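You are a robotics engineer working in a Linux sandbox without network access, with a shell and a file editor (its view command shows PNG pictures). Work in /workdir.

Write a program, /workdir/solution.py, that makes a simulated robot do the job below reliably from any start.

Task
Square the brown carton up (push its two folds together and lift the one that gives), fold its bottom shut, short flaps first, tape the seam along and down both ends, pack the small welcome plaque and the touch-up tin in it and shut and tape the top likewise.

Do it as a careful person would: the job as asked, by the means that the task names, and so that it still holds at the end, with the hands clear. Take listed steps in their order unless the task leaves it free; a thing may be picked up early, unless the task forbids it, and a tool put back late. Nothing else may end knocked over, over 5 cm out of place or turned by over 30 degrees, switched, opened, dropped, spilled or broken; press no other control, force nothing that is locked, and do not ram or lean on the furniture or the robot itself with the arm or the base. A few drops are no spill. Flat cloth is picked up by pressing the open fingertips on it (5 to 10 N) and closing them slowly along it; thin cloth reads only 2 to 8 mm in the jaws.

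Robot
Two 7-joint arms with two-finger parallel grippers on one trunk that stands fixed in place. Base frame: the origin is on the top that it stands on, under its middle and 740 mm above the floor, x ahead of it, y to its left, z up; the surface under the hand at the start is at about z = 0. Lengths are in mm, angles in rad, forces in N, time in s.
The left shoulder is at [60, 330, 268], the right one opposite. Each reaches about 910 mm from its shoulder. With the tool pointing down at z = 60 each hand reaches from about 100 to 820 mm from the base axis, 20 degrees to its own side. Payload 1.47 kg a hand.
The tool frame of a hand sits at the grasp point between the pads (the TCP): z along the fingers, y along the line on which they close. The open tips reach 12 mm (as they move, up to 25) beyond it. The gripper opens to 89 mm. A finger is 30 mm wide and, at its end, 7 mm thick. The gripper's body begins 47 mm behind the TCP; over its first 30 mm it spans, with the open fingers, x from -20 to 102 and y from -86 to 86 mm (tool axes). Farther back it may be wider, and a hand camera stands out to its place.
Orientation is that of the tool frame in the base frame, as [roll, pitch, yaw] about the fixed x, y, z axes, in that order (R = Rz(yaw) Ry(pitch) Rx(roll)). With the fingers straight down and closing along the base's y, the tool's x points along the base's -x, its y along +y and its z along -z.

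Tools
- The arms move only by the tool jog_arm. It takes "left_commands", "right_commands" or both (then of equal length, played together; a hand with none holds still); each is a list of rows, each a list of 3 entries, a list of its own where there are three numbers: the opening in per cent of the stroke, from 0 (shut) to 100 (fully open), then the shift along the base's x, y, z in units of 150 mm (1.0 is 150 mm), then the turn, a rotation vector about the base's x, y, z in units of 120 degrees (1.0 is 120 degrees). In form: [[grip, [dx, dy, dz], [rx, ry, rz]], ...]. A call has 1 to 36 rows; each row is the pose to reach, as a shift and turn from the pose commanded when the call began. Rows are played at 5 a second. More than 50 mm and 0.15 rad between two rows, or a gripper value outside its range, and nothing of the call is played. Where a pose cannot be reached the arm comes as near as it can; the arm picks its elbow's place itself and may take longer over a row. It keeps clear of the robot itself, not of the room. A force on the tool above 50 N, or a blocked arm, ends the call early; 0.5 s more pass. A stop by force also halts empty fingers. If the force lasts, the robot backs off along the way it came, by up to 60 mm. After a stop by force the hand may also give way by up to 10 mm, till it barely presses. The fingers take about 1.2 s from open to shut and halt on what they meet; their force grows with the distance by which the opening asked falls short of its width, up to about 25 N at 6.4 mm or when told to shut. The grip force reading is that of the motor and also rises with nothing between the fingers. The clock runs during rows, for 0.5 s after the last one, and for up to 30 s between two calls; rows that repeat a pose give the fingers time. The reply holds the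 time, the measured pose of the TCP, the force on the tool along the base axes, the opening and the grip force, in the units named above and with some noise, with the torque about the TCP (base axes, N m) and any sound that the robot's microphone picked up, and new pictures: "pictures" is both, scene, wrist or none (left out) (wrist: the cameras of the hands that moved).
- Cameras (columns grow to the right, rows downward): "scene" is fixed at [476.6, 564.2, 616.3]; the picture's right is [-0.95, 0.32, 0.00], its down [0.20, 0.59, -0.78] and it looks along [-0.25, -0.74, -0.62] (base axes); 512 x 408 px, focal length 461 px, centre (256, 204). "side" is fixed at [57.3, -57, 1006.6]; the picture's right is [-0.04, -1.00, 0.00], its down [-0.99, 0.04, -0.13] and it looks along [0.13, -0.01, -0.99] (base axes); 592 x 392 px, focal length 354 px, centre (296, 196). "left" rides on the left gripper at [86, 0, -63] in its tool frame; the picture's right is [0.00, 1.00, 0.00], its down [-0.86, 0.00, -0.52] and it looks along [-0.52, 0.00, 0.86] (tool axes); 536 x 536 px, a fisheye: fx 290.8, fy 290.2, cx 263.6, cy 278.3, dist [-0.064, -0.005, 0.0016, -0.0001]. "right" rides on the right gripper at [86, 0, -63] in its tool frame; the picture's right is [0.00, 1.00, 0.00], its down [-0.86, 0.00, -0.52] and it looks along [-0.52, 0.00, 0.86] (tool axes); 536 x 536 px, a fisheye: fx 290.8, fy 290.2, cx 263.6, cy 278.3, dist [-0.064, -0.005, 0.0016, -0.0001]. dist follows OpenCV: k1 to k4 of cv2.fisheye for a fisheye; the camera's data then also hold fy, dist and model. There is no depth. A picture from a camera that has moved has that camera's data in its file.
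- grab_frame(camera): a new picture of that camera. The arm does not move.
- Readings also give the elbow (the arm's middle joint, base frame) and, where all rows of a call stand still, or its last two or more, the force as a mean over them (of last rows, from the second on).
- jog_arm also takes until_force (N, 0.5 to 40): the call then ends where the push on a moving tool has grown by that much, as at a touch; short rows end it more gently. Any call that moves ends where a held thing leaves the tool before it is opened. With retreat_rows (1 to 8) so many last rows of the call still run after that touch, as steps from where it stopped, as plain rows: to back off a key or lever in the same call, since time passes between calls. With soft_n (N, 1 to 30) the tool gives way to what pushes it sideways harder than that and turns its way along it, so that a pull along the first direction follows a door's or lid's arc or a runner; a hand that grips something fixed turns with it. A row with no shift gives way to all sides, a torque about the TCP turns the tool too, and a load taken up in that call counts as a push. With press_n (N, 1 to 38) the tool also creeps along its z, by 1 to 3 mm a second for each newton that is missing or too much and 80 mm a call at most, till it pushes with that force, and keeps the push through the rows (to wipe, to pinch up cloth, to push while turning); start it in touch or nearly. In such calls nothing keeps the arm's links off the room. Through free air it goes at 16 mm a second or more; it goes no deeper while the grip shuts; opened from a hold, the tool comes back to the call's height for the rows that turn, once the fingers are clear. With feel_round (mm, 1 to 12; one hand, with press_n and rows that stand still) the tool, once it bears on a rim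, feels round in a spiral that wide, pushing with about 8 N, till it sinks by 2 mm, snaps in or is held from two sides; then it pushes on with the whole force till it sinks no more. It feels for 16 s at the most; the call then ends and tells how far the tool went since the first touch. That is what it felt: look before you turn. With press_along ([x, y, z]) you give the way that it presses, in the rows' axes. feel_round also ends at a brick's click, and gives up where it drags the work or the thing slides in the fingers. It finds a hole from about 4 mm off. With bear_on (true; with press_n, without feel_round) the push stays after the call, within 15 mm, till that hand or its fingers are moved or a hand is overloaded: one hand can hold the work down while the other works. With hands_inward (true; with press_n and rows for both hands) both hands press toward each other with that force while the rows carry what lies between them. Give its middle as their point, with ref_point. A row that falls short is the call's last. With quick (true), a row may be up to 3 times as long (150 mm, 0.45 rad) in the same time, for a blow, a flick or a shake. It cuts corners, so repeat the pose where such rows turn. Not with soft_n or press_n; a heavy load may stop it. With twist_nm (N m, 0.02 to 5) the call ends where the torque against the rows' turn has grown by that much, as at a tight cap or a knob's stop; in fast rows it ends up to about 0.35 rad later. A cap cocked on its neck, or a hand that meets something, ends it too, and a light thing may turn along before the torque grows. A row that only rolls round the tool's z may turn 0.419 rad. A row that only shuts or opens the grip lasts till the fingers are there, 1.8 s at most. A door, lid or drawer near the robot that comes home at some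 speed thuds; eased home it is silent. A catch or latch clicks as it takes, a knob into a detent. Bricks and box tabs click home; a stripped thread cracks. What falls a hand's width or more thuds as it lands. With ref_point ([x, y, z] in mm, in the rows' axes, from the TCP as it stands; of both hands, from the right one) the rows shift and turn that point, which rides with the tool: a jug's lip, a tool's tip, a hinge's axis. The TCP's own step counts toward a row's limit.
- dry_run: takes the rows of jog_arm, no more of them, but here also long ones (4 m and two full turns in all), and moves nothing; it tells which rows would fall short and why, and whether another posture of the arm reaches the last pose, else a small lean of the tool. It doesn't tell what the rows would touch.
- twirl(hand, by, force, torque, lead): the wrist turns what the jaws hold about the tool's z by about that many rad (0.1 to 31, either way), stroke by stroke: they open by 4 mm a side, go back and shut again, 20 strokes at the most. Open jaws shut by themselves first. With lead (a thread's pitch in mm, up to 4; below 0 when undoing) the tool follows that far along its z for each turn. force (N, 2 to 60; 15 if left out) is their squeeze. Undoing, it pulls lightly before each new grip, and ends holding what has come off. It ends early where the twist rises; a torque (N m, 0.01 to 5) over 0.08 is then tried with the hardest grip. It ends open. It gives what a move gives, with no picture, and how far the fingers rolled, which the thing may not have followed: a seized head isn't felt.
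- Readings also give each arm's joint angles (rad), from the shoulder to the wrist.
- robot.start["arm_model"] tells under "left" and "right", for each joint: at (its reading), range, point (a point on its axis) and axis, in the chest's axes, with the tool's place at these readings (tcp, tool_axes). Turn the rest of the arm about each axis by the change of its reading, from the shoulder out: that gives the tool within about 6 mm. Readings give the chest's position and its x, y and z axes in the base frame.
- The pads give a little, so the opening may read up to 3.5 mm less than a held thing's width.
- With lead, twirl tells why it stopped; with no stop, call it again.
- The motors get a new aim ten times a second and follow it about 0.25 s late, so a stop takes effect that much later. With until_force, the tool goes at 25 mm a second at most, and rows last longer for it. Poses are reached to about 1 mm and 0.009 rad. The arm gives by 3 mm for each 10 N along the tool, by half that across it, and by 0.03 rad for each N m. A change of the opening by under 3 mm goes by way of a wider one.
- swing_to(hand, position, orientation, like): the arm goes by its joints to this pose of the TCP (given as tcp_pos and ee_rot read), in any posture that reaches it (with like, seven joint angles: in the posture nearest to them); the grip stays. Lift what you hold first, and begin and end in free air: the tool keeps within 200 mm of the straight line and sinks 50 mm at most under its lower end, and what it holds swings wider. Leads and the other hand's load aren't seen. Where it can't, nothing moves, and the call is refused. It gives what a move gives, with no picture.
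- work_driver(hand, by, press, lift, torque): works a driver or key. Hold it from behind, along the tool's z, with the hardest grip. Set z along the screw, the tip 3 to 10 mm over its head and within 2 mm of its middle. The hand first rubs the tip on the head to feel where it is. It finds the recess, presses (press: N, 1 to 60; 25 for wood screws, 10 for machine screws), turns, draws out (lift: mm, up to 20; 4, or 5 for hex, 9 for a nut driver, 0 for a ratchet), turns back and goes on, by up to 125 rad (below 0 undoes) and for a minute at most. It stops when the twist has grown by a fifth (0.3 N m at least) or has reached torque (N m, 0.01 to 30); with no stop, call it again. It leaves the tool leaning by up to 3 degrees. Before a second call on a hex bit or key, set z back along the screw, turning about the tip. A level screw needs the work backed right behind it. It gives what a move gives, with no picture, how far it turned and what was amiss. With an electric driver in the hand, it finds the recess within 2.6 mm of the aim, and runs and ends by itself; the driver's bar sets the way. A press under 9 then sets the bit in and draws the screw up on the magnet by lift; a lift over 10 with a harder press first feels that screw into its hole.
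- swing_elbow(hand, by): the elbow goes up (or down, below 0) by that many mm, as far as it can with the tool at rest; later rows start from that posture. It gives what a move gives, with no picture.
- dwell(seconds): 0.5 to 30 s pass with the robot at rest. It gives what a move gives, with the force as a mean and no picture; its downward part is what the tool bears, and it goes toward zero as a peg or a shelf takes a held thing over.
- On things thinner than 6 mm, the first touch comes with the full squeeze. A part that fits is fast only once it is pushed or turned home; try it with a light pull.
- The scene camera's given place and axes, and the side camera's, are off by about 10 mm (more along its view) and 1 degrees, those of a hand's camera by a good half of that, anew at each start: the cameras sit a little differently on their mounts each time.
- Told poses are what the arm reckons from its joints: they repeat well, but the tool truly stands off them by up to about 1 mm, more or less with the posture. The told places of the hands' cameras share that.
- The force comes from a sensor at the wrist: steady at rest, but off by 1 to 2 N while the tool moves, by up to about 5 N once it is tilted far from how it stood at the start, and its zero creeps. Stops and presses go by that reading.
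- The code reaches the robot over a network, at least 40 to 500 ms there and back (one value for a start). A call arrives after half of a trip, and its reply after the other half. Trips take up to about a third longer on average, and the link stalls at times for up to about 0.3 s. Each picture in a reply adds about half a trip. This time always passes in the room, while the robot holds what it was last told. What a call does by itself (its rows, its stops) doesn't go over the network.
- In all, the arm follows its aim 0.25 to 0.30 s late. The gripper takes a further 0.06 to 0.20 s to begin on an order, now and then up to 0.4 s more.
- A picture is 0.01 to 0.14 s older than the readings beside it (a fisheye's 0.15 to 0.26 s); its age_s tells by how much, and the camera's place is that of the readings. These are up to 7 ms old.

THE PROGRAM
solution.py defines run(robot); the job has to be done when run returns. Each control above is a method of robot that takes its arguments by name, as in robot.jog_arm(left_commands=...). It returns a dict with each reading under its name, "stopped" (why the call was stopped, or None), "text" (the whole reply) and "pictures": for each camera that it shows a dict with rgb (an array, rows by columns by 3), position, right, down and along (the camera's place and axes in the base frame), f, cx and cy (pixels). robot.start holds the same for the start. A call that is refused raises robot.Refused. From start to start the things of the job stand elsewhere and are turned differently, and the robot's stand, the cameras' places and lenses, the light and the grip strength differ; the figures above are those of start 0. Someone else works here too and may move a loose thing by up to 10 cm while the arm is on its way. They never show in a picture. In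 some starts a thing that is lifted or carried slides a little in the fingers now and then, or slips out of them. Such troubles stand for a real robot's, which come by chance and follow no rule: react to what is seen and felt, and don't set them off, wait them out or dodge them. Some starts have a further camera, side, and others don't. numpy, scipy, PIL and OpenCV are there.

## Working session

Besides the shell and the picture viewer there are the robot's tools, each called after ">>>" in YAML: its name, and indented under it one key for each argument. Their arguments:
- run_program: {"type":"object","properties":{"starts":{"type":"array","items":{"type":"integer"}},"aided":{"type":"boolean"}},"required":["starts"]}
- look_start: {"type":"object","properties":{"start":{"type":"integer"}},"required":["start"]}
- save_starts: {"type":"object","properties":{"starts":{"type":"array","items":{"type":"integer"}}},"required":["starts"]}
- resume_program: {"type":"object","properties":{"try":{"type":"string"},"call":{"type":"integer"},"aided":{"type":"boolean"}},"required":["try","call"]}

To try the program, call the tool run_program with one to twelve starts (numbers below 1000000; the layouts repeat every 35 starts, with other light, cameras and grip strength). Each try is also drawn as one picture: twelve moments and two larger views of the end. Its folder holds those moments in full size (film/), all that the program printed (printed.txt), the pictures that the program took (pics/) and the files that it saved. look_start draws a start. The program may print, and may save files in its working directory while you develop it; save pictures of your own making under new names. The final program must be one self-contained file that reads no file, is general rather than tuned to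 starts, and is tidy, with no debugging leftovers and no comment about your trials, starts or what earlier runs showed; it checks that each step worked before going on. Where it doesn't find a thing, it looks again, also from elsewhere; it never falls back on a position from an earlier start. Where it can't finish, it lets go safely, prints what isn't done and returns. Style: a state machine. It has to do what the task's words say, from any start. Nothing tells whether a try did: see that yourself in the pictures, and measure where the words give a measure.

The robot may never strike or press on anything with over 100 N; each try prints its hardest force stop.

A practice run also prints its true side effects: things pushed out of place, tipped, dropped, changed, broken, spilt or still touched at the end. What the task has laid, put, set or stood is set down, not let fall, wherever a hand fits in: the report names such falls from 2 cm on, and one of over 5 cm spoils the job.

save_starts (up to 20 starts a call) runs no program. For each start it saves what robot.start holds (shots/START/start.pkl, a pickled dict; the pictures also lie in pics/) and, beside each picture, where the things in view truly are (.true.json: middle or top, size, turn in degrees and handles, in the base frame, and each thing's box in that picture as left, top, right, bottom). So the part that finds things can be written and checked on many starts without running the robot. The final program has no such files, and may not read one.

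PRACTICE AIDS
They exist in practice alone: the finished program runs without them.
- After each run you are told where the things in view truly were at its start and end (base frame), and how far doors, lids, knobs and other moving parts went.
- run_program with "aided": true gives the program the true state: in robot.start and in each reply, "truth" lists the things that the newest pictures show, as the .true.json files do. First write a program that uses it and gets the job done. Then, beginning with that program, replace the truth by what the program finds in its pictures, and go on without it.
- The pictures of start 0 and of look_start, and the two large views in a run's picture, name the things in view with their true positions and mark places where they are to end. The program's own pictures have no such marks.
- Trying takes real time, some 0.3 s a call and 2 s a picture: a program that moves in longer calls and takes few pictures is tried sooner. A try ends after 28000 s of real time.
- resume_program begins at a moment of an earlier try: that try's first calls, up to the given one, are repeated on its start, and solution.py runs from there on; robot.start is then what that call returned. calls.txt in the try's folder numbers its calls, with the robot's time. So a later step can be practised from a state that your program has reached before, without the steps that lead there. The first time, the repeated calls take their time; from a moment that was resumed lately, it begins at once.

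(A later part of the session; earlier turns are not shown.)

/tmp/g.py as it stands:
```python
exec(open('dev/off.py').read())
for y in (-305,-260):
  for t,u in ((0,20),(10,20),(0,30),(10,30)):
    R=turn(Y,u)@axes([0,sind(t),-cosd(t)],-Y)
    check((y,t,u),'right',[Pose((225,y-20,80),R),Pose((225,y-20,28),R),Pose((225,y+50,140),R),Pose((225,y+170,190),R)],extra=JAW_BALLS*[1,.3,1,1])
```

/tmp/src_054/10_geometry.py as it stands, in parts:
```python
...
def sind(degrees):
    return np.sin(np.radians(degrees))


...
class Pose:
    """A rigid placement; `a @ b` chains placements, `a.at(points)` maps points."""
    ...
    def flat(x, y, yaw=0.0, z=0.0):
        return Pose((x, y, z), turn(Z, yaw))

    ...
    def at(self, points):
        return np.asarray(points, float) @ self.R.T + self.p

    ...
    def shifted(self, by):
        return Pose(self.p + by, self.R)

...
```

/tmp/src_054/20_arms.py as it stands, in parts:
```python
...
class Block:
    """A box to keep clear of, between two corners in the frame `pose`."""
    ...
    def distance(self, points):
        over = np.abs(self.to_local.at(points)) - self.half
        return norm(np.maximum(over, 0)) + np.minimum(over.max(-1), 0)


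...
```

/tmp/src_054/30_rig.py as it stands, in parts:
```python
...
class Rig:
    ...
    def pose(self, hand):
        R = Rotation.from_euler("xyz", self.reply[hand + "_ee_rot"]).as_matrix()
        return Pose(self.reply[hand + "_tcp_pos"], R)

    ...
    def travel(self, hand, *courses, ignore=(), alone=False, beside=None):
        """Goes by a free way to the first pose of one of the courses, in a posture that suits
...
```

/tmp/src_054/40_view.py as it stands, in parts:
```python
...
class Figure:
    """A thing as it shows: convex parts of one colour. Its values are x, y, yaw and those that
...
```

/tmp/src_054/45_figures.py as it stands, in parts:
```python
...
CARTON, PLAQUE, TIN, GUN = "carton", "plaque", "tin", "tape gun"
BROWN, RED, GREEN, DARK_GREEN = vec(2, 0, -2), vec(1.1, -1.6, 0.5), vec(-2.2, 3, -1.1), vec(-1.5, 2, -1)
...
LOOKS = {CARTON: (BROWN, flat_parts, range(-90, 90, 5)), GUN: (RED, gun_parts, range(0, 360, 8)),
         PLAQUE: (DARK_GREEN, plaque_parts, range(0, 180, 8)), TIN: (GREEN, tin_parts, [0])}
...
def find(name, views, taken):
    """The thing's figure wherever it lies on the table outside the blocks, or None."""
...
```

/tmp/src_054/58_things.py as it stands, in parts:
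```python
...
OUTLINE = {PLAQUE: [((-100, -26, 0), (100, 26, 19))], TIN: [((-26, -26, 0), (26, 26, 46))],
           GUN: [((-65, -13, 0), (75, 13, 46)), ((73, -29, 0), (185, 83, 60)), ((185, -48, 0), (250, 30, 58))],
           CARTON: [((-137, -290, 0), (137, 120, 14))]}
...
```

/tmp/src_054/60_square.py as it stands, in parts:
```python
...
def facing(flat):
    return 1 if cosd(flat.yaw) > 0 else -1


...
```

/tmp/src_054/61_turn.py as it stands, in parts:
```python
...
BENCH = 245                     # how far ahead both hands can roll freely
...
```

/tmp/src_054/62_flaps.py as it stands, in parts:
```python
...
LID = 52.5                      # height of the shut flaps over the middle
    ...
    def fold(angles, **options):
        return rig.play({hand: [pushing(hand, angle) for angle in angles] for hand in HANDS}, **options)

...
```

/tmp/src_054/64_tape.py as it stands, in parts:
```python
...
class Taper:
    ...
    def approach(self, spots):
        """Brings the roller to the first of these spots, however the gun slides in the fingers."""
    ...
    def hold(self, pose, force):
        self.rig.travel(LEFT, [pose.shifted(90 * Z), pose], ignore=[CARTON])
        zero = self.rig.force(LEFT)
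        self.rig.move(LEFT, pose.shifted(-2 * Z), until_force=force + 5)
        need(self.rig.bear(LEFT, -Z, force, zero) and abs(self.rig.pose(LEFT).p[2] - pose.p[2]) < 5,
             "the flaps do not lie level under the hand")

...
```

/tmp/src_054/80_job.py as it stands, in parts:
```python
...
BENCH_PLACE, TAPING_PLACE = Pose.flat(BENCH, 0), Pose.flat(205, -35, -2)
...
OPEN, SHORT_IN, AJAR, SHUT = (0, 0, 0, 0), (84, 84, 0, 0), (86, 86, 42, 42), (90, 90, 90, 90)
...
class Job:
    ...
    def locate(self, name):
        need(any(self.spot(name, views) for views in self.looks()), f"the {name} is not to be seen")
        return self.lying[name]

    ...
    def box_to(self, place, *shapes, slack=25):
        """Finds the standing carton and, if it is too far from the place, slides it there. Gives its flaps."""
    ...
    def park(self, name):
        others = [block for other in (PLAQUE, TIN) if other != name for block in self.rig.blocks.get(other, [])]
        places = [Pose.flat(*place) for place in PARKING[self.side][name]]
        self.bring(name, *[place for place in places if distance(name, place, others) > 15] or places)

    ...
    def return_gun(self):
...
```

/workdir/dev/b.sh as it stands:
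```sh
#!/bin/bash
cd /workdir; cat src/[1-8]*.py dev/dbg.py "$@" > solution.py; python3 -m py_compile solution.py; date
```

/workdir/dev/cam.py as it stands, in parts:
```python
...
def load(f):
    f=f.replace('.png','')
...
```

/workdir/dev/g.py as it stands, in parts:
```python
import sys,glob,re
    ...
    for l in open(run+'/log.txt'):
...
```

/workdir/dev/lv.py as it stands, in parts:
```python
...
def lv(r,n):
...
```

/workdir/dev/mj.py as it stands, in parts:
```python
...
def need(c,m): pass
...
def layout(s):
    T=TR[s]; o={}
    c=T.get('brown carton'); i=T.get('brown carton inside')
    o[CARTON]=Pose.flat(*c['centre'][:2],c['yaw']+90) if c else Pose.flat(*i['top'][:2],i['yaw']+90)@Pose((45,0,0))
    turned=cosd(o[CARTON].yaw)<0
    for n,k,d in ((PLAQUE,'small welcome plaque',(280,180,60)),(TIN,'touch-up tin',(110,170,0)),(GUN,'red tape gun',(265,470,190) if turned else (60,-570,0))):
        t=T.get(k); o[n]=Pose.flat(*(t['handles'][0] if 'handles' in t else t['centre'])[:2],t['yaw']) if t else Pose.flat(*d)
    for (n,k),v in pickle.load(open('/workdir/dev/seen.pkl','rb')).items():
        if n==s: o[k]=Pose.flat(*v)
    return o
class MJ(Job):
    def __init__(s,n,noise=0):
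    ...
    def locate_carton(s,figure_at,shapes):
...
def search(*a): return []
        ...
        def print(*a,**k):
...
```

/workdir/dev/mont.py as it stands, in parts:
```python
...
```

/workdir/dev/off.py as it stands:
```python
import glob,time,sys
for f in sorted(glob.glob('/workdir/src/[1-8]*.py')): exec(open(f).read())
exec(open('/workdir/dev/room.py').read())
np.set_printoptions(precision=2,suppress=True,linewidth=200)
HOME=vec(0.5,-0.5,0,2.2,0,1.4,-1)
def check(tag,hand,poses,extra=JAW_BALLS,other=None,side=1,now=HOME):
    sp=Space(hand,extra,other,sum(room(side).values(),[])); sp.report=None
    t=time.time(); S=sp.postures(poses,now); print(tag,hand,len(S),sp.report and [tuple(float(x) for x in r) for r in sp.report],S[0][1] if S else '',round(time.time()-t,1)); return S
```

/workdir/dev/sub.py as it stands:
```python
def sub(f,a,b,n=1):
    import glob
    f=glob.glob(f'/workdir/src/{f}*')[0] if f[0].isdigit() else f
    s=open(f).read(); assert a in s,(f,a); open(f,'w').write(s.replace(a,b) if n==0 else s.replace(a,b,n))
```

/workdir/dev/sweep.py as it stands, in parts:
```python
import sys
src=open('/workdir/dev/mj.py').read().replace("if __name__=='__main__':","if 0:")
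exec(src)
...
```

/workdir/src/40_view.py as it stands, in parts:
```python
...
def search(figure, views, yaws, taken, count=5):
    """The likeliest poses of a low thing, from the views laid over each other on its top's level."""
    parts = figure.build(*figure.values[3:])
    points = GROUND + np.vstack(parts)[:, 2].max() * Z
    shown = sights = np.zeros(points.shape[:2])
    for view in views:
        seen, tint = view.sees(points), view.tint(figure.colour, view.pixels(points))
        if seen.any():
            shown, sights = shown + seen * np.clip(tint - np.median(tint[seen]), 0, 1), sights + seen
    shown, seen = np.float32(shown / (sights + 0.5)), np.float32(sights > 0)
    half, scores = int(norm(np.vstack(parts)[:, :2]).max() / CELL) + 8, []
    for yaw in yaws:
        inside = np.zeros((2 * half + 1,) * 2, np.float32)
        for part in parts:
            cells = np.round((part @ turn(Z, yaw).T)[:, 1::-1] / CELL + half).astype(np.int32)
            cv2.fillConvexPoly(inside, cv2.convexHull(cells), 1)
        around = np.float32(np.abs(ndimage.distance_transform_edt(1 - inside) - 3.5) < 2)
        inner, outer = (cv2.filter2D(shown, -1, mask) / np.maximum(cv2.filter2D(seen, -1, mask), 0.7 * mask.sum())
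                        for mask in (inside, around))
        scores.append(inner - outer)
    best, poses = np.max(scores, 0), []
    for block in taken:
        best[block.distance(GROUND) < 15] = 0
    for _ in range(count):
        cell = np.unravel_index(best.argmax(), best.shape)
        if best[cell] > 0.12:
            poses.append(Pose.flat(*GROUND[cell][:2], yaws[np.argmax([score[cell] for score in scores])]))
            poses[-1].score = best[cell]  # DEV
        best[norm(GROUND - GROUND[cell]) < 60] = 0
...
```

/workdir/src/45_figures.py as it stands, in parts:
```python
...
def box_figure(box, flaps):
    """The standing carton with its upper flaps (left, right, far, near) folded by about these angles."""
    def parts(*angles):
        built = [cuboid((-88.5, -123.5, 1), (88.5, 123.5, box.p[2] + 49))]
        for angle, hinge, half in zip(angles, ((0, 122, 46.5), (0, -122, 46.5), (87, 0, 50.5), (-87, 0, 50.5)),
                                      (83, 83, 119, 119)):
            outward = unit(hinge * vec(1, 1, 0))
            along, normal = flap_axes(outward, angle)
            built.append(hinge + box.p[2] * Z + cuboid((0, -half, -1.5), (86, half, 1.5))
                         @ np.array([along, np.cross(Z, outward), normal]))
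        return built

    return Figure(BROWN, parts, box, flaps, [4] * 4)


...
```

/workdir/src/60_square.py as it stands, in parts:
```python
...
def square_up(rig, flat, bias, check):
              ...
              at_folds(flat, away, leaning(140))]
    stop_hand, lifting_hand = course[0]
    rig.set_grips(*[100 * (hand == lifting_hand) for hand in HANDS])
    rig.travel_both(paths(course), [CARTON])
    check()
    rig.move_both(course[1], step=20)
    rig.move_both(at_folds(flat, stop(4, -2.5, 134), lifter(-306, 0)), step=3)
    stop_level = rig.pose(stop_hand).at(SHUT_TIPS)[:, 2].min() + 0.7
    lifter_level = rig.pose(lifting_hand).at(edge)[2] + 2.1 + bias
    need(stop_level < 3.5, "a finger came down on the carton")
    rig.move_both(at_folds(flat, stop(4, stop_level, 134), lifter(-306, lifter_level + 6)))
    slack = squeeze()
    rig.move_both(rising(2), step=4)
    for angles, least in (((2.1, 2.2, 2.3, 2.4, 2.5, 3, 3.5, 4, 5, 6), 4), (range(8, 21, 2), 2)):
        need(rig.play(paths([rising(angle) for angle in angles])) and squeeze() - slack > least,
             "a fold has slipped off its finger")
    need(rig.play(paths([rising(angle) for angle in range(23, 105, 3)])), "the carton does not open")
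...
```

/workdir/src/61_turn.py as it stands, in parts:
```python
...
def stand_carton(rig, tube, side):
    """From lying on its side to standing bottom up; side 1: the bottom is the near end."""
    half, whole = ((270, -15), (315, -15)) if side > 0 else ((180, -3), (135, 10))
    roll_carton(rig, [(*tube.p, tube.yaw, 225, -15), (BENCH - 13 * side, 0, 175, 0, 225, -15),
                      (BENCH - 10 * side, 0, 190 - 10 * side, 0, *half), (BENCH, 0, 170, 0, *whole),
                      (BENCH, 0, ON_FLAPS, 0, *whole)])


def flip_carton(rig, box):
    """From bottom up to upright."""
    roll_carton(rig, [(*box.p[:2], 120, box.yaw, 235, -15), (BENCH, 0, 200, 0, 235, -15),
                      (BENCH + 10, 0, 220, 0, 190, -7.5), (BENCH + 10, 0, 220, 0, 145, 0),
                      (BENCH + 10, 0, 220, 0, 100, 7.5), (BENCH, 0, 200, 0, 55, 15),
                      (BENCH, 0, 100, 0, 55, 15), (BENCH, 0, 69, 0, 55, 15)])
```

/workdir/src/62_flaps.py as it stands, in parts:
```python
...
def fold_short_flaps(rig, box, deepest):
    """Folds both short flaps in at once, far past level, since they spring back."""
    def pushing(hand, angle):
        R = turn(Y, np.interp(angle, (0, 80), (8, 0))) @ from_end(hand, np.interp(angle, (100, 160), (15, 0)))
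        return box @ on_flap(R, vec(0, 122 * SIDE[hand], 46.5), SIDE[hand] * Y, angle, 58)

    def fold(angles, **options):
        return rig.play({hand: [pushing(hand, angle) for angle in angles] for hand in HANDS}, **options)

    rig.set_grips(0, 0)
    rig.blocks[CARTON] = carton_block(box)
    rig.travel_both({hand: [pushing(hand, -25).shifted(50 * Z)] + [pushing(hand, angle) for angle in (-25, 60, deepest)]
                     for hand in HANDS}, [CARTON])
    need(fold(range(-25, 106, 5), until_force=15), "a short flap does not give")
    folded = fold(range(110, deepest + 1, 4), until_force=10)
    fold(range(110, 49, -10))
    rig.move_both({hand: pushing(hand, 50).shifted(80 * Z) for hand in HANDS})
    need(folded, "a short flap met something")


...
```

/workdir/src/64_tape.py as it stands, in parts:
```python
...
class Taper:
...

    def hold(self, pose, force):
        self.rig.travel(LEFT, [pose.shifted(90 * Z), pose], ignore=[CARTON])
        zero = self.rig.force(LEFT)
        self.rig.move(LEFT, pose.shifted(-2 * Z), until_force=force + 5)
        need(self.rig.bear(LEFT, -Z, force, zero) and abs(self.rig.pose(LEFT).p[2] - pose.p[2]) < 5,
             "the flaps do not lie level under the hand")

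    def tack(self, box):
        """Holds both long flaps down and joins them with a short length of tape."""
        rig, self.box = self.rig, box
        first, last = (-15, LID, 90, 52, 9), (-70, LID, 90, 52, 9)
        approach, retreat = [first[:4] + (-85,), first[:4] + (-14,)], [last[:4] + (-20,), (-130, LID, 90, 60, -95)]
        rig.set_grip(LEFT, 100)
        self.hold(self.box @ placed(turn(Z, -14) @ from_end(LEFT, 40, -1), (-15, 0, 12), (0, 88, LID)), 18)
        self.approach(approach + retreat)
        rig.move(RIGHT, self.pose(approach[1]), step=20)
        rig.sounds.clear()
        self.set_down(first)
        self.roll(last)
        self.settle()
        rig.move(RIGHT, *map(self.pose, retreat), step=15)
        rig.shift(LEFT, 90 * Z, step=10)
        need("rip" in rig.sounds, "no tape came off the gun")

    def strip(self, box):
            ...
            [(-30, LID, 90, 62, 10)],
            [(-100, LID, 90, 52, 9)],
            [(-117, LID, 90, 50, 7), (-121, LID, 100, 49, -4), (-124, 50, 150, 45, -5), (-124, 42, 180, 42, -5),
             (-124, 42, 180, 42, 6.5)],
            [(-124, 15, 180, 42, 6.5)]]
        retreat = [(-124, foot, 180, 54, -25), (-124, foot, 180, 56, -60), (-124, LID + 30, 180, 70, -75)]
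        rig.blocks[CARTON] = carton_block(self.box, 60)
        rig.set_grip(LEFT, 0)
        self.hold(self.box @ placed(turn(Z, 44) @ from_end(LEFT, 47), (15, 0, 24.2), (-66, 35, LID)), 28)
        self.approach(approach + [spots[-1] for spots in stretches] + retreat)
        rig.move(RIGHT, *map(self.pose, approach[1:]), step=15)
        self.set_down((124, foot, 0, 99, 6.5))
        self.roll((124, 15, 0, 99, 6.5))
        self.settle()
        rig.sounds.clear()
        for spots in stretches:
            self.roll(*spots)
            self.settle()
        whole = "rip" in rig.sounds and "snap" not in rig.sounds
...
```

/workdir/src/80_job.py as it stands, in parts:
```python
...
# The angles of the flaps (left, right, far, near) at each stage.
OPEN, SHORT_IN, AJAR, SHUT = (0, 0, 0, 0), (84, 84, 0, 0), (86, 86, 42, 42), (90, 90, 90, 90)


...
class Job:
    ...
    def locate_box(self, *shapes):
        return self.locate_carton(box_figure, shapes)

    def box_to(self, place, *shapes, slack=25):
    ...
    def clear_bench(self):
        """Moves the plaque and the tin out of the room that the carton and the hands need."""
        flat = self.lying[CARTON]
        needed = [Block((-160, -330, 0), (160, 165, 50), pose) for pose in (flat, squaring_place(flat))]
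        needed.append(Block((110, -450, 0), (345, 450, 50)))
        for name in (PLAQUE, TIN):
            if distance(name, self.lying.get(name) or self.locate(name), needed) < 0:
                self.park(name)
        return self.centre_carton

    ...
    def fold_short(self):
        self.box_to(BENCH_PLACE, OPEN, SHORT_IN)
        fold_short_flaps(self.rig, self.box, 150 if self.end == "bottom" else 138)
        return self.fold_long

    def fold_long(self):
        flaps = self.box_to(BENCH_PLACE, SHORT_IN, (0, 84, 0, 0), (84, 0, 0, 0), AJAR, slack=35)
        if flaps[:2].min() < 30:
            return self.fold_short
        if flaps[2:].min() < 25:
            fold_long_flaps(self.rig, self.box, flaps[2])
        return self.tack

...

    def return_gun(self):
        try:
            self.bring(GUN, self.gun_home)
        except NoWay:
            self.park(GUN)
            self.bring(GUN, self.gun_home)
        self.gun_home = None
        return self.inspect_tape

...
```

```bash
cd /workdir && ls runs/054_start1068/see_1[0-3]* ; python3 - <<'E'
import cv2,numpy as np,glob
a=[cv2.imread(f) for f in sorted(glob.glob('/workdir/runs/054_start1068/see_1[12]*box*'))[:2]]
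cv2.imwrite('/tmp/a.png',np.vstack(a))
E
grep -n "^117 " runs/054_start1068/log.txt | cut -c1-400; python3 dev/g.py 1071:188-262 | cut -c1-170| grep -v "pic\|dwell" | sed 's/W=.*K/K/'
```

```text
runs/054_start1068/see_113_box.jpg
runs/054_start1068/see_126_box.jpg
runs/054_start1068/see_131_box.jpg
137:117 jog_a 225.4 L[242,69,222] F[1.3,1.1,3.2] w0 R[240,-69,221] F[-0.8,0.1,4.2] w0 W=88 lB=79 rB=78 K[242,4,136] p90 r0 y-1  !! stopped in row 27 (right hand): touch ## [0.616, -0.723, 0.223, 2.716, 0.398, 0.969, 2.161] [0.764, -0.709, 0.094, 2.724, 0.286, 0.942, 2.272] [0.02, 0.04, -0.02] [-0.25, 0.01, 0.0]
== 054_start1071
188 swing 371.2 R[294,-391,268] w48 K[207,-34,137] p90 r0 y-2
189 swing 372.9 R[137,-532,138] w48 
SEE tape gun [ 97. -506. -29.] match 0.92/127 1 err [ 1.7 -1.4] 0.3
192 375.5 R[138,-529,102] w48 
193 378.8 R[138,-529,38] w48 
194 380.6 R[138,-529,38] w22 
195 382.9 R[139,-529,132] w0 !! stopped in row 7 (right hand): the held thing left the tool; the commanded pose is now the measured one
TROUBLE the tape gun has slipped out of the hand
196 384.4 R[146,-534,172] w0 
197 389.9 R[146,-533,291] w0 K[207,-35,137] p90 r-0 y-2
STATE tack
198 swing 392.3 R[260,-150,400] w0 K[207,-34,137] p90 r0 y-2
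SEE box [205. -38. -2. 86. 86. 40. 41.] match 0.86/405 2 err [-1.4 -3.2] 0.0
202 396.2 R[260,-150,400] w48 
SEE tape gun NONE 2
206 swing 402.5 L[250,230,340] w89 
207 swing 404.9 R[250,-230,340] w48 
SEE tape gun [ 93. -510. -29.] match 0.86/93 4
211 409.2 R[250,-230,340] w48 
212 swing 411.5 R[133,-532,137] w48 
SEE tape gun [ 93. -506. -29.] match 0.96/170 1 err [-0.5 -0.7] -0.1
215 414.1 R[133,-527,102] w48 
216 417.4 R[134,-528,37] w48 
217 418.9 R[134,-528,37] w22 
218 421.1 R[133,-528,138] F[-0.3,0.0,-3.6] w22 
219 swing 423.0 R[105,-559,138] F[0.0,0.1,-3.7] w22 
220 424.1 R[105,-558,107] F[0.2,0.0,-3.3] w22 
221 428.8 R[105,-559,37] F[0.2,0.3,-2.1] w22 K[207,-35,137] p90 r0 y-2 !! stopped in row 19 (right hand): touch
222 430.1 R[105,-559,37] w43 
223 431.9 R[106,-558,137] w43 K[207,-34,137] p90 r0 y-2
224 433.0 R[105,-558,137] w48 
225 swing 435.1 R[96,-560,131] w48 
SEE tape gun [ 59. -565. 8.] match 0.93/142 1 err [-0.8 -0.4] 0.3
228 437.7 R[95,-560,96] w48 
229 441.0 R[94,-560,30] w48 K[207,-35,137] p90 r0 y-2
230 442.5 R[94,-560,30] w22 
SEE hub [ 1. -2. 1.] match 1.00/84 1
233 446.1 R[95,-561,131] F[-1.0,0.1,-3.9] w22 K[207,-34,137] p90 r0 y-2
234 447.0 L[250,230,340] w89 
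235 swing 450.6 L[207,46,368] w89 
236 swing 451.7 L[207,47,298] w89 
237 456.1 L[207,46,212] F[-0.5,-2.1,11.7] w91 K[208,-34,136] p90 r-0 y-2
238 457.0 L[208,46,210] F[0.0,0.3,12.3] w90 K[209,-34,136] p90 r0 y-2
239 457.9 L[207,45,208] F[-0.7,0.5,12.7] w90 K[209,-34,136] p90 r0 y-2
240 458.9 L[207,46,206] F[0.8,-1.6,12.1] w90 K[209,-34,136] p90 r-0 y-2
241 459.8 L[208,45,205] F[-0.9,-0.6,14.8] w91 K[209,-35,136] p90 r-0 y-2
242 460.7 L[208,45,205] F[-1.2,-0.3,16.8] w91 K[209,-34,136] p90 r-0 y-2
243 swing 462.9 L[208,45,205] F[-0.6,-0.7,16.6] w91 R[90,-531,302] F[-0.8,0.0,-3.9] w22 
244 swing 464.9 L[209,45,208] F[-0.8,1.5,8.0] w91 R[219,-399,474] w0 K[210,-35,136] p90 r0 y-2 !! stopped (right hand): the held thing left t
TROUBLE the right arm was stopped on its way
245 466.7 L[212,61,239] F[0.3,0.2,2.8] w89 K[211,-24,136] p90 r-0 y-2 !! stopped in row 4 (left hand): the held thing left the tool; the comm
246 467.6 L[212,60,241] w89 K[210,-24,137] p90 r0 y-2
247 470.3 L[212,60,289] w89 K[210,-24,137] p90 r0 y-2
STATE tack
248 swing 471.7 L[212,60,360] w89 
249 swing 474.4 L[239,103,380] w89 
250 swing 477.1 L[260,150,400] w89 K[211,-24,137] p90 r-0 y-2
251 swing 480.2 R[260,-150,400] w0 K[210,-24,137] p90 r0 y-2
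SEE box [209. -27. -2. 86. 86. 52. 52.] match 0.84/393 2 err [-1.5 -3.4] 0.1
255 484.1 R[260,-150,400] w48 
SEE tape gun NONE 2
259 swing 489.3 L[250,230,340] w89 
260 swing 491.8 R[250,-230,339] w48 
```

View /tmp/a.png

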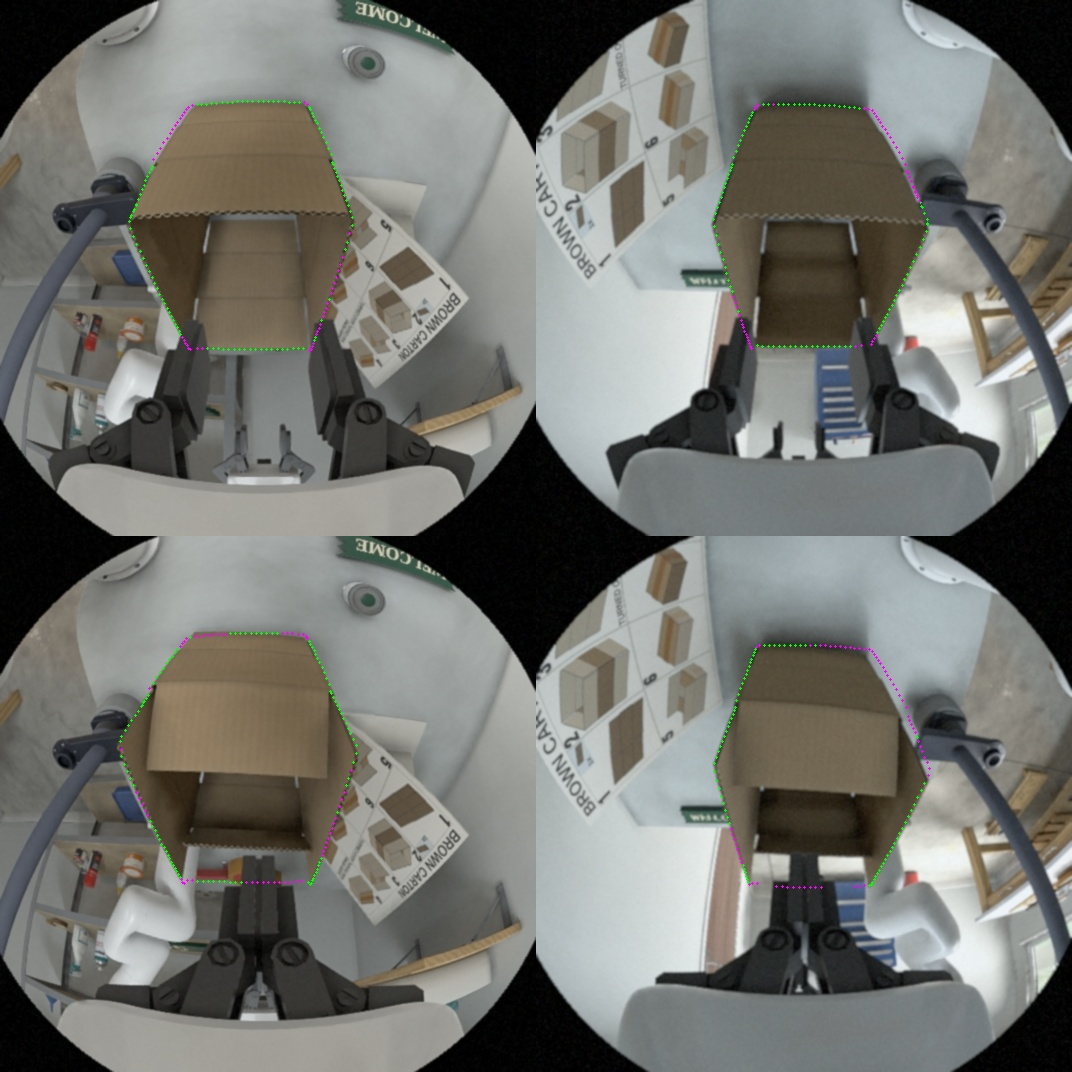

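```bash
cd /workdir && python3 dev/g.py 1071:261-266 | grep SEE; python3 dev/g.py 1071:419-462 | cut -c1-150| grep -v "pic\|dwell" | sed 's/W=.*K/K/'; python3 dev/g.py 1062:320-334 | cut -c1-150| grep "SEE t\|stopped"; python3 dev/g.py 1069:292-306 | cut -c1-150| grep "SEE p\|stopped" | sed 's/W=.*K/K/';  python3 dev/g.py 1070:22-36 | cut -c1-150| grep "SEE p\|stopped"; python3 dev/g.py 1066:78-100 | cut -c1-170| grep -v "pic\|dwell"
```

```text
SEE tape gun [ -40. -534. 12.] match 0.80/55 4
== 054_start1071
419 808.2 L[398,211,44] w76 K[245,0,53] p-90 r-0 y-0
420 810.2 L[398,211,44] w51 
421 812.6 L[397,211,144] w0 !! stopped in row 7 (left hand): the held thing left the tool; the commanded pose is now the measured one
TROUBLE the tin has slipped out of the hand
422 814.1 L[397,210,183] w0 
423 819.1 L[398,211,290] w0 
STATE pack_tin
424 swing 820.6 L[260,150,401] w0 
SEE box [244. -2. -0. 2. 1. 1. 2.] match 0.91/249 2 err [-0.6 -2.1] 0.2
SEE tin [398. 211. 0.] match 1.00/24 2 err [-1.1 -0. ] 0.0
431 826.5 L[260,150,400] w76 
432 swing 828.5 L[398,211,144] w76 
SEE tin [398. 210. -0.] match 1.00/24 1 err [-0.9 -0.7] 0.0
435 831.1 L[398,210,109] w76 K[245,0,53] p-90 r-0 y-0
436 834.4 L[398,211,44] w76 
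437 836.5 L[398,211,44] w50 
438 838.6 L[398,210,144] w50 
439 swing 840.4 L[398,210,324] w50 
440 swing 842.5 L[248,-11,266] w4 !! heard: thud | stopped (left hand): the held thing left the tool; the commanded pose is now the measured one
TROUBLE the left arm was stopped on its way
441 843.8 L[248,-11,266] w18 
STATE pack_tin
442 swing 845.4 L[260,150,400] w18 
SEE box [244. -2. -0. 2. 1. 1. 2.] match 0.92/249 2 err [-0.5 -2.1] 0.2
SEE tin [383. 162. 0.] match 1.00/29 2 err [-0.9 0.2] 0.0
449 851.4 L[260,150,400] w76 
450 swing 854.5 L[383,163,144] w76 
SEE tin [383. 162. -0.] match 1.00/24 1 err [-0.7 -0.1] 0.0
453 857.1 L[384,162,110] w76 K[245,0,53] p-90 r-0 y-0
454 860.4 L[383,162,44] w76 
455 862.9 L[383,162,44] w50 
456 865.0 L[383,162,144] w50 
457 swing 866.9 L[414,284,256] w50 
458 swing 868.4 L[330,147,312] w50 
459 swing 870.1 L[249,6,267] w50 
460 871.1 L[249,6,257] w50 
461 879.1 L[249,6,115] w50 
462 883.2 L[250,6,48] w50 
322 662.7 L[401,212,144] w0 !! stopped in row 7 (left hand): the held thing left the tool; the commanded pose is now the measured one
SEE tin [414. 213. 0.] match 1.00/24 2 err [-2.9 1.3] 0.0
294 554.0 L[462,306,126] w0 !! stopped in row 7 (left hand): the held thing left the tool; the commanded pose is now the measured one
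SEE plaque [465. 307. 176.] match 0.79/38 2 err [3.6 0.6] 0.4
25 49.8 L[249,191,130] w0 !! stopped in row 7 (left hand): the held thing left the tool; the commanded pose is now the measured one
SEE plaque [239. 187. 174.] match 0.99/97 2 err [0.9 0.2] -0.4
SEE plaque [238. 186. 174.] match 0.93/122 1 err [ 0.3 -1.1] -0.4
== 054_start1066
78 161.7 L[236,251,41] w89 R[246,-170,34] w0 W=2 K[215,66,7] p-0 r0 y179
79 163.3 L[236,252,30] F[-2.0,2.0,4.5] w90 R[246,-169,26] F[-1.8,-1.7,9.3] w0 
80 164.4 L[235,251,69] w89 R[246,-170,26] w0 
81 166.1 L[236,234,68] w89 R[246,-156,26] w0 
82 168.9 L[236,218,85] w89 R[246,-156,26] w0 
TROUBLE a fold has slipped off its finger
83 170.4 L[242,226,123] w89 
84 176.3 L[242,226,253] w89 
85 177.9 R[253,-158,66] w0 
86 183.8 R[252,-158,196] w0 
STATE centre_carton
87 swing 186.5 L[260,150,400] w89 
88 swing 188.2 R[260,-150,400] w0 
SEE carton [214. -19. 180.] match 0.92/264 2 err [-0.2 0.2] 0.3
STATE square_carton
92 swing 193.2 L[234,250,109] w89 
93 swing 195.0 R[246,-169,105] w0 
94 196.6 L[236,251,41] w89 R[245,-169,34] w0 
95 198.1 L[235,251,30] F[-1.6,1.6,4.5] w89 R[245,-169,25] F[-2.6,-1.0,9.4] w0 
96 199.2 L[235,251,67] w89 R[245,-169,26] w0 
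97 201.0 L[235,233,67] w89 R[246,-155,26] w0 
98 203.7 L[235,218,83] w89 R[246,-155,26] w0 W=2 K[215,67,7] p0 r0 y179
TROUBLE a fold has slipped off its finger
99 205.3 L[241,227,121] w89 
100 211.2 L[241,226,251] w89 
```

```bash
cd /workdir && grep SEE runs/054_start1066/log.txt | head -8; cat dev/lv.py dev/w.py; ls runs/054_start1066/view_0[0-3]*; python3 - <<'E'
import cv2,numpy as np,glob,pickle
ims=[cv2.imdecode(pickle.load(open(f,'rb'))[1]['rgb'],1)[...,::-1] for f in sorted(glob.glob('/workdir/runs/054_start1066/view_*.pkl'))[:6]]
cv2.imwrite('/tmp/a.png',np.hstack(ims[0::2]))
E
```

```text
SEE carton [136.  76. 167.] match 0.92/539 6 err [-0.  -0.9] 0.4
SEE tape gun [-25. 477.   0.] match 0.82/61 6 err [-259.3  -67.1] -5.8
SEE plaque [ 245. -167.    5.] match 0.95/308 6 err [ 1.8 -0.2] 0.4
SEE tin [  73. -167.    0.] match 1.00/76 6 err [ 0.5 -0.7] 0.0
SEE carton [136.  76. 167.] match 0.96/541 6 err [-0.1 -0.5] 0.3
SEE tape gun [-25. 477.   0.] match 0.83/60 6 err [-258.5  -66.7] -5.8
SEE plaque [ 245. -167.    5.] match 0.95/309 6 err [1.7 0. ] 0.4
SEE tin [  73. -167.    0.] match 1.00/76 6 err [ 0.6 -0.8] 0.0
exec(open('/workdir/dev/off.py').read())
import pickle; sys.path.insert(0,'/workdir/dev')
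from mont import *
exec(open('/workdir/dev/full.py').read().split('TRUE=')[0])
def lv(r,n):
    run=sorted(glob.glob(f'/workdir/runs/{r}') or glob.glob(f'/workdir/runs/*start{r}'))[-1]
    cam,p,m,b,t,poses=pickle.load(open(f'{run}/view_{n:03d}.pkl','rb')); p['rgb']=cv2.imdecode(p['rgb'],1); v=View(p,m,b); v.truth=t; v.tools={h:Pose(*x) for h,x in poses.items()}; v.cam=cam; return v
import sys,glob; sys.path.insert(0,'/workdir/dev')
from mont import *; import pickle,cv2,numpy as np
# w.py cols scale run:n,n,n ...   (overlay if there is one, else the raw view)
ims=[];lab=[]
for a in sys.argv[3:]:
    r,ns=a.split(':'); run=sorted(glob.glob(f'/workdir/runs/{r}') or glob.glob(f'/workdir/runs/*start{r}'))[-1]
    for n in ns.split(','):
        f=glob.glob(f'{run}/see_{int(n.rstrip("r")):03d}*')
        if f and n[-1]!='r':
            im=Image.open(f[0]); new=[im.crop((x,0,x+536,536)) for x in range(0,im.width,536)]
        else: new=[Image.fromarray((255*(cv2.imdecode(pickle.load(open(f'{run}/view_{int(n.rstrip("r")):03d}.pkl','rb'))[1]['rgb'],1)/255)**.75).astype(np.uint8))]
        ims+=new; lab+=[f'{r}:{n}']*len(new)
mont(ims,'/tmp/a.png',int(sys.argv[1]),float(sys.argv[2]),lab)
runs/054_start1066/view_005.pkl
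runs/054_start1066/view_006.pkl
runs/054_start1066/view_010.pkl
runs/054_start1066/view_011.pkl
runs/054_start1066/view_015.pkl
runs/054_start1066/view_016.pkl
runs/054_start1066/view_020.pkl
runs/054_start1066/view_039.pkl
```

View /tmp/a.png

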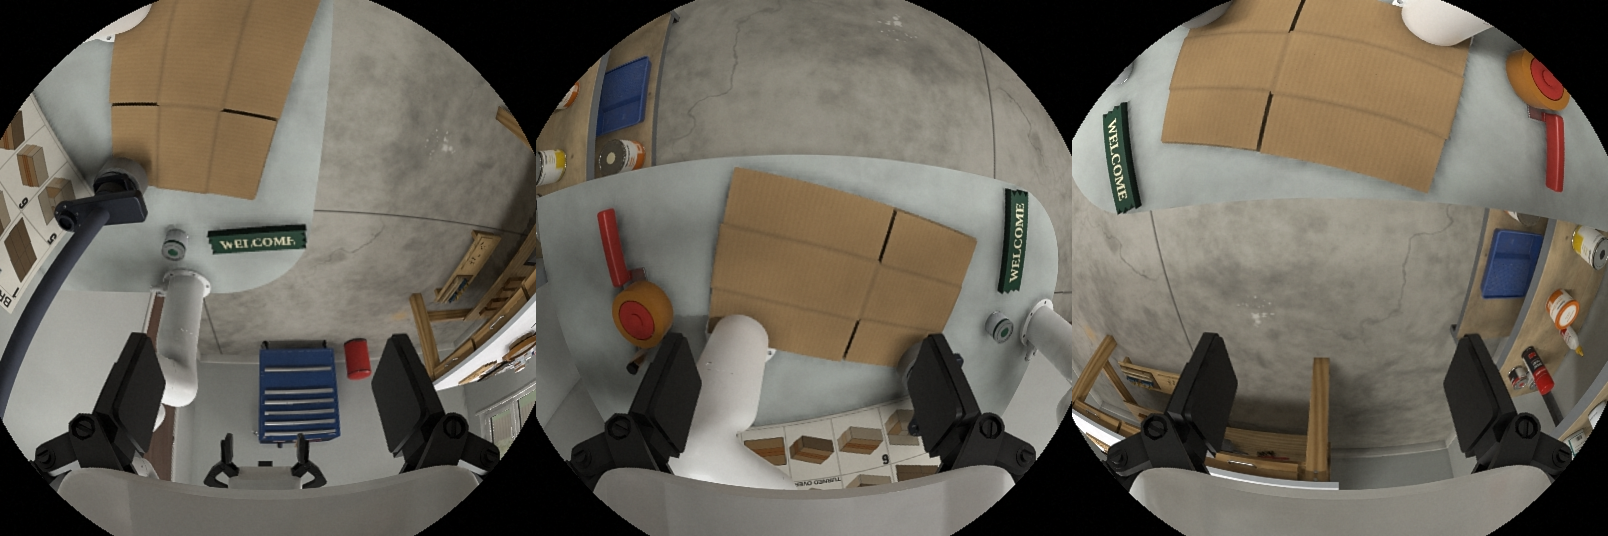

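```bash
cd /workdir && export OMP_NUM_THREADS=1 && python3 - <<'E'
exec(open('dev/sub.py').read())
sub('40','''    shown, seen = np.float32(shown / (sights + 0.5)), np.float32(sights > 0)
''','''    shown = np.float32(shown / (sights + 0.5))
''')
sub('40','''        inner, outer = (cv2.filter2D(shown, -1, mask) / np.maximum(cv2.filter2D(seen, -1, mask), 0.7 * mask.sum())
                        for mask in (inside, around))
        scores.append(inner - outer)
''','''        scores.append(cv2.filter2D(shown, -1, inside / inside.sum() - around / around.sum()))
''')
sub('45','''    """The standing carton with its upper flaps (left, right, far, near) folded by about these angles."""
    def parts(*angles):
''','''    """The standing carton, which may be a little skew, with its upper flaps (left, right, far, near)
    folded by about these angles."""
    def parts(skew, *angles):
''')
sub('45','''        return built

    return Figure(BROWN, parts, box, flaps, [4] * 4)
''','''        return [part + np.outer(part[:, 0], sind(skew) * Y) for part in built]

    return Figure(BROWN, parts, box, (0, *flaps), (2, 4, 4, 4, 4))
''')
sub('60','''rig.pose(lifting_hand).at(edge)[2]''','''rig.pose(lifting_hand).at(edge * (1, facing(flat), 1))[2]''')
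sub('62','''    need(fold(range(-25, 106, 5), until_force=15), "a short flap does not give")
''','''    need(fold(range(-25, 16, 5), until_force=15) and fold(range(20, 106, 5)), "a short flap does not give")
''')
sub('61','''((270, -15), (315, -15))''','''((270, -15), (315, -9))''')
sub('61','''(BENCH, 0, 100, 0, 55, 15), (BENCH, 0, 69, 0, 55, 15)])''','''(BENCH, 0, 100, 0, 55, 18), (BENCH, 0, 69, 0, 55, 18)])''')
sub('80','''        return self.locate_carton(box_figure, shapes)
''','''        shape, views = self.locate_carton(box_figure, shapes)
        return shape[1:], views
''')
sub('80','''OPEN, SHORT_IN, AJAR, SHUT = (0, 0, 0, 0), (84, 84, 0, 0), (86, 86, 42, 42), (90, 90, 90, 90)
''','''OPEN, SHORT_HALF, SHORT_IN = (0, 0, 0, 0), (42, 42, 0, 0), (84, 84, 0, 0)
AJAR, SHUT = (86, 86, 42, 42), (90, 90, 90, 90)
''')
sub('80','''self.box_to(BENCH_PLACE, OPEN, SHORT_IN)''','''self.box_to(BENCH_PLACE, OPEN, SHORT_HALF, SHORT_IN)''')
sub('80','''        if flaps[:2].min() < 30:''','''        if flaps[:2].min() < 30:''')
sub('80','''    def return_gun(self):
        try:
''','''    def return_gun(self):
        if self.end == "bottom" and self.side > 0:
            self.park(GUN)
            return self.inspect_tape
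        try:
''')
sub('80','''        """Moves the plaque and the tin out of''','''        """Moves the loose things out of''')
sub('80','''        for name in (PLAQUE, TIN):
            if distance(name, self.lying.get(name) or self.locate(name), needed) < 0:
''','''        for name, blocks in ((PLAQUE, needed), (TIN, needed), (GUN, [Block((235, -400, 0), (345, 0, 50))])):
            if distance(name, self.lying.get(name) or self.locate(name), blocks) < 0:
''')
s=open('dev/mj.py').read().replace("    return o\nclass","    if s==16: o[GUN]=Pose.flat(234,544,186)\n    if s==27: o[GUN]=Pose.flat(215,535,200)\n    return o\nclass")
open('dev/mj.py','w').write(s)
E
dev/b.sh dev/full.py; cat > /tmp/t.py <<'E'
exec(open('/workdir/dev/lv.py').read())
import os
for r in sorted(glob.glob('/workdir/runs/05[34]_*')):
    ns=[int(f[-7:-4]) for f in sorted(glob.glob(r+'/view_*'))[:6]]; vs=[lv(os.path.basename(r),n) for n in ns]; out=[]; taken=[]
    for name in LOOKS:
        f=find(name,vs,taken); c,p,y=LOOKS[name]
        ps=search(Figure(GREEN if name==PLAQUE else c,p),vs,y,taken,2)
        out.append(f'{name[:3]} {f.values.round() if f else None} '+'/'.join('%.2f'%q.score for q in ps))
        if f and name in (GUN,PLAQUE): taken+=[Block(*c,f.pose) for c in OUTLINE[name]]
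    print(r[-4:],*out,flush=True)
E
python3 /tmp/t.py > /tmp/o1 2>&1 & python3 dev/mj.py 0 22 21 16 27 > /tmp/o2 2>&1; wait; cat /tmp/o1 /tmp/o2 | tr -s ' '
```

```text
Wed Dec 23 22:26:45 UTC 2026
1050 car None 0.60/0.44 tap None 0.39/0.34 pla None 0.41/0.27 tin None 0.35/0.30
1051 car None 0.66/0.53 tap [ 58. -595. 19.] 0.47/0.38 pla None 0.53/0.35 tin None 0.33/0.32
1052 car None 0.76/0.54 tap [ 94. -624. 14.] 0.45/0.40 pla None 0.47/0.32 tin [ 59. 141. 0.] 0.50/0.33
1053 car None 0.65/0.53 tap [ 94. -533. -10.] 0.50/0.44 pla None 0.58/0.37 tin [ 23. 118. -0.] 0.37/0.30
1054 car None 0.63/0.46 tap [ 89. -587. 0.] 0.44/0.42 pla None 0.54/0.36 tin None 0.34/0.31
1055 car None 0.67/0.52 tap [ 72. -602. -1.] 0.48/0.44 pla None 0.47/0.27 tin None 0.38/0.37
1056 car [ 188. -105. 7.] 0.76/0.55 tap [ 103. -574. 6.] 0.44/0.41 pla None 0.51/0.31 tin [ 25. 182. 0.] 0.42/0.38
1057 car None 0.74/0.61 tap [ 64. -518. -5.] 0.47/0.41 pla [320. 210. 67.] 0.51/0.33 tin [191. 159. 0.] 0.39/0.23
1058 car None 0.72/0.50 tap [ 31. -527. 3.] 0.47/0.39 pla None 0.45/0.26 tin None 0.34/0.33
1059 car None 0.63/0.51 tap [ 87. -565. 11.] 0.49/0.42 pla None 0.52/0.31 tin None 0.43/0.39
1060 car [ 177. -105. -23.] 0.65/0.55 tap [ 68. -537. 6.] 0.52/0.45 pla [280. 235. 83.] 0.49/0.35 tin [135. 193. -0.] 0.46/0.32
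1061 car None 0.79/0.53 tap [ 53. -542. -13.] 0.44/0.39 pla None 0.40/0.24 tin [127. 159. 0.] 0.33/0.29
1062 car None 0.69/0.53 tap [ 82. -600. 0.] 0.43/0.40 pla None 0.43/0.27 tin None 0.34/0.29
1063 car None 0.74/0.50 tap [ 100. -592. 20.] 0.52/0.42 pla None 0.46/0.31 tin None 0.42/0.29
1064 car None 0.70/0.50 tap None 0.42/0.38 pla [187. 219. 165.] 0.38/0.25 tin None 0.35/0.32
1065 car None 0.74/0.50 tap [ 91. -639. 13.] 0.45/0.38 pla None 0.45/0.31 tin None 0.33/0.33
1066 car [137. 76. 167.] 0.68/0.50 tap [233. 542. 185.] 0.46/0.39 pla [ 246. -168. 5.] 0.49/0.26 tin [ 76. -166. 0.] 0.51/0.32
1067 car None 0.65/0.54 tap None 0.39/0.38 pla None 0.42/0.33 tin [153. 194. -0.] 0.32/0.31
1068 car None 0.60/0.44 tap None 0.44/0.38 pla None 0.46/0.26 tin None 0.40/0.38
1069 car None 0.69/0.55 tap [ 77. -544. 1.] 0.51/0.45 pla [233. 212. 61.] 0.47/0.29 tin None 0.35/0.30
1070 car None 0.67/0.50 tap None 0.50/0.40 pla None 0.36/0.20 tin None 0.44/0.30
1071 car None 0.62/0.47 tap [ 97. -500. -29.] 0.50/0.42 pla None 0.43/0.26 tin [ 60. 184. 0.] 0.42/0.35
1072 car None 0.72/0.56 tap [ 67. -479. -4.] 0.47/0.42 pla None 0.45/0.29 tin None 0.35/0.31
1073 car None 0.65/0.53 tap [ 72. -623. 18.] 0.47/0.43 pla None 0.53/0.33 tin None 0.44/0.41
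start 22 ended in inspect_tape top calls 356 swings 144 carried 495 cpu 23
start 21 ended in inspect_tape top calls 362 swings 150 carried 497 cpu 42
tack (top): the left arm finds no way to [207. 49. 214.]
The tape gun could not be put down: the right arm finds no way to [198. 540. 131.]
start 16 ended in tack top calls 389 swings 189 carried 501 cpu 55
tack (top): the left arm finds no way to [207. 49. 214.]
The tape gun could not be put down: the right arm finds no way to [181. 523. 131.]
start 27 ended in tack top calls 387 swings 187 carried 529 cpu 43
```

```bash
cd /workdir && export OMP_NUM_THREADS=1 && python3 - <<'E'
exec(open('dev/sub.py').read())
sub('64','''    def hold(self, pose, force):
        self.rig.travel(LEFT, [pose.shifted(90 * Z), pose], ignore=[CARTON])
''','''    def hold(self, pose, force, spots):
        """The left hand presses on the carton, and the gun comes to the first of the spots."""
        if self.rig.aim[RIGHT].p[1] > 0:
            self.approach(spots)
        self.rig.travel(LEFT, [pose.shifted(90 * Z), pose], ignore=[CARTON])
''')
sub('64','''             "the flaps do not lie level under the hand")
''','''             "the flaps do not lie level under the hand")
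        self.approach(spots)
''')
sub('64','''(0, 88, LID)), 18)
        self.approach(approach + retreat)
''','''(0, 88, LID)), 18,
                  approach + retreat)
''')
sub('64','''(-66, 35, LID)), 28)
        self.approach(approach + [spots[-1] for spots in stretches] + retreat)
''','''(-66, 35, LID)), 28,
                  approach + [spots[-1] for spots in stretches] + retreat)
''')
E
dev/b.sh dev/full.py; sed -i 's/; out=\[\]; taken=\[\]/; out=[]; taken=[]; M={h:np.zeros(6) for h in HANDS}; [setattr(v,"mount",M[v.cam]) for v in vs]; fit([Figure(BROWN,flat_parts,search(Figure(BROWN,flat_parts),vs,LOOKS[CARTON][2],[],1)[0])],vs,mounts=M.values())/' /tmp/t.py
python3 /tmp/t.py > /tmp/o1 2>&1 & python3 dev/mj.py 0 16 27 > /tmp/o2 2>&1; wait; grep -c . /tmp/o1; grep "None\|1066" /tmp/o1;  cat /tmp/o2 | tr -s ' '
```

```text
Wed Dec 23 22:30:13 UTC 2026
24
1066 car [136.  76. 167.] 0.68/0.50 tap [230. 545. 187.] 0.50/0.41 pla [ 245. -167.    5.] 0.52/0.28 tin [  73. -167.    0.] 0.62/0.34
start 16 ended in inspect_tape top calls 452 swings 221 carried 530 cpu 50
start 27 ended in inspect_tape top calls 449 swings 218 carried 543 cpu 45
```

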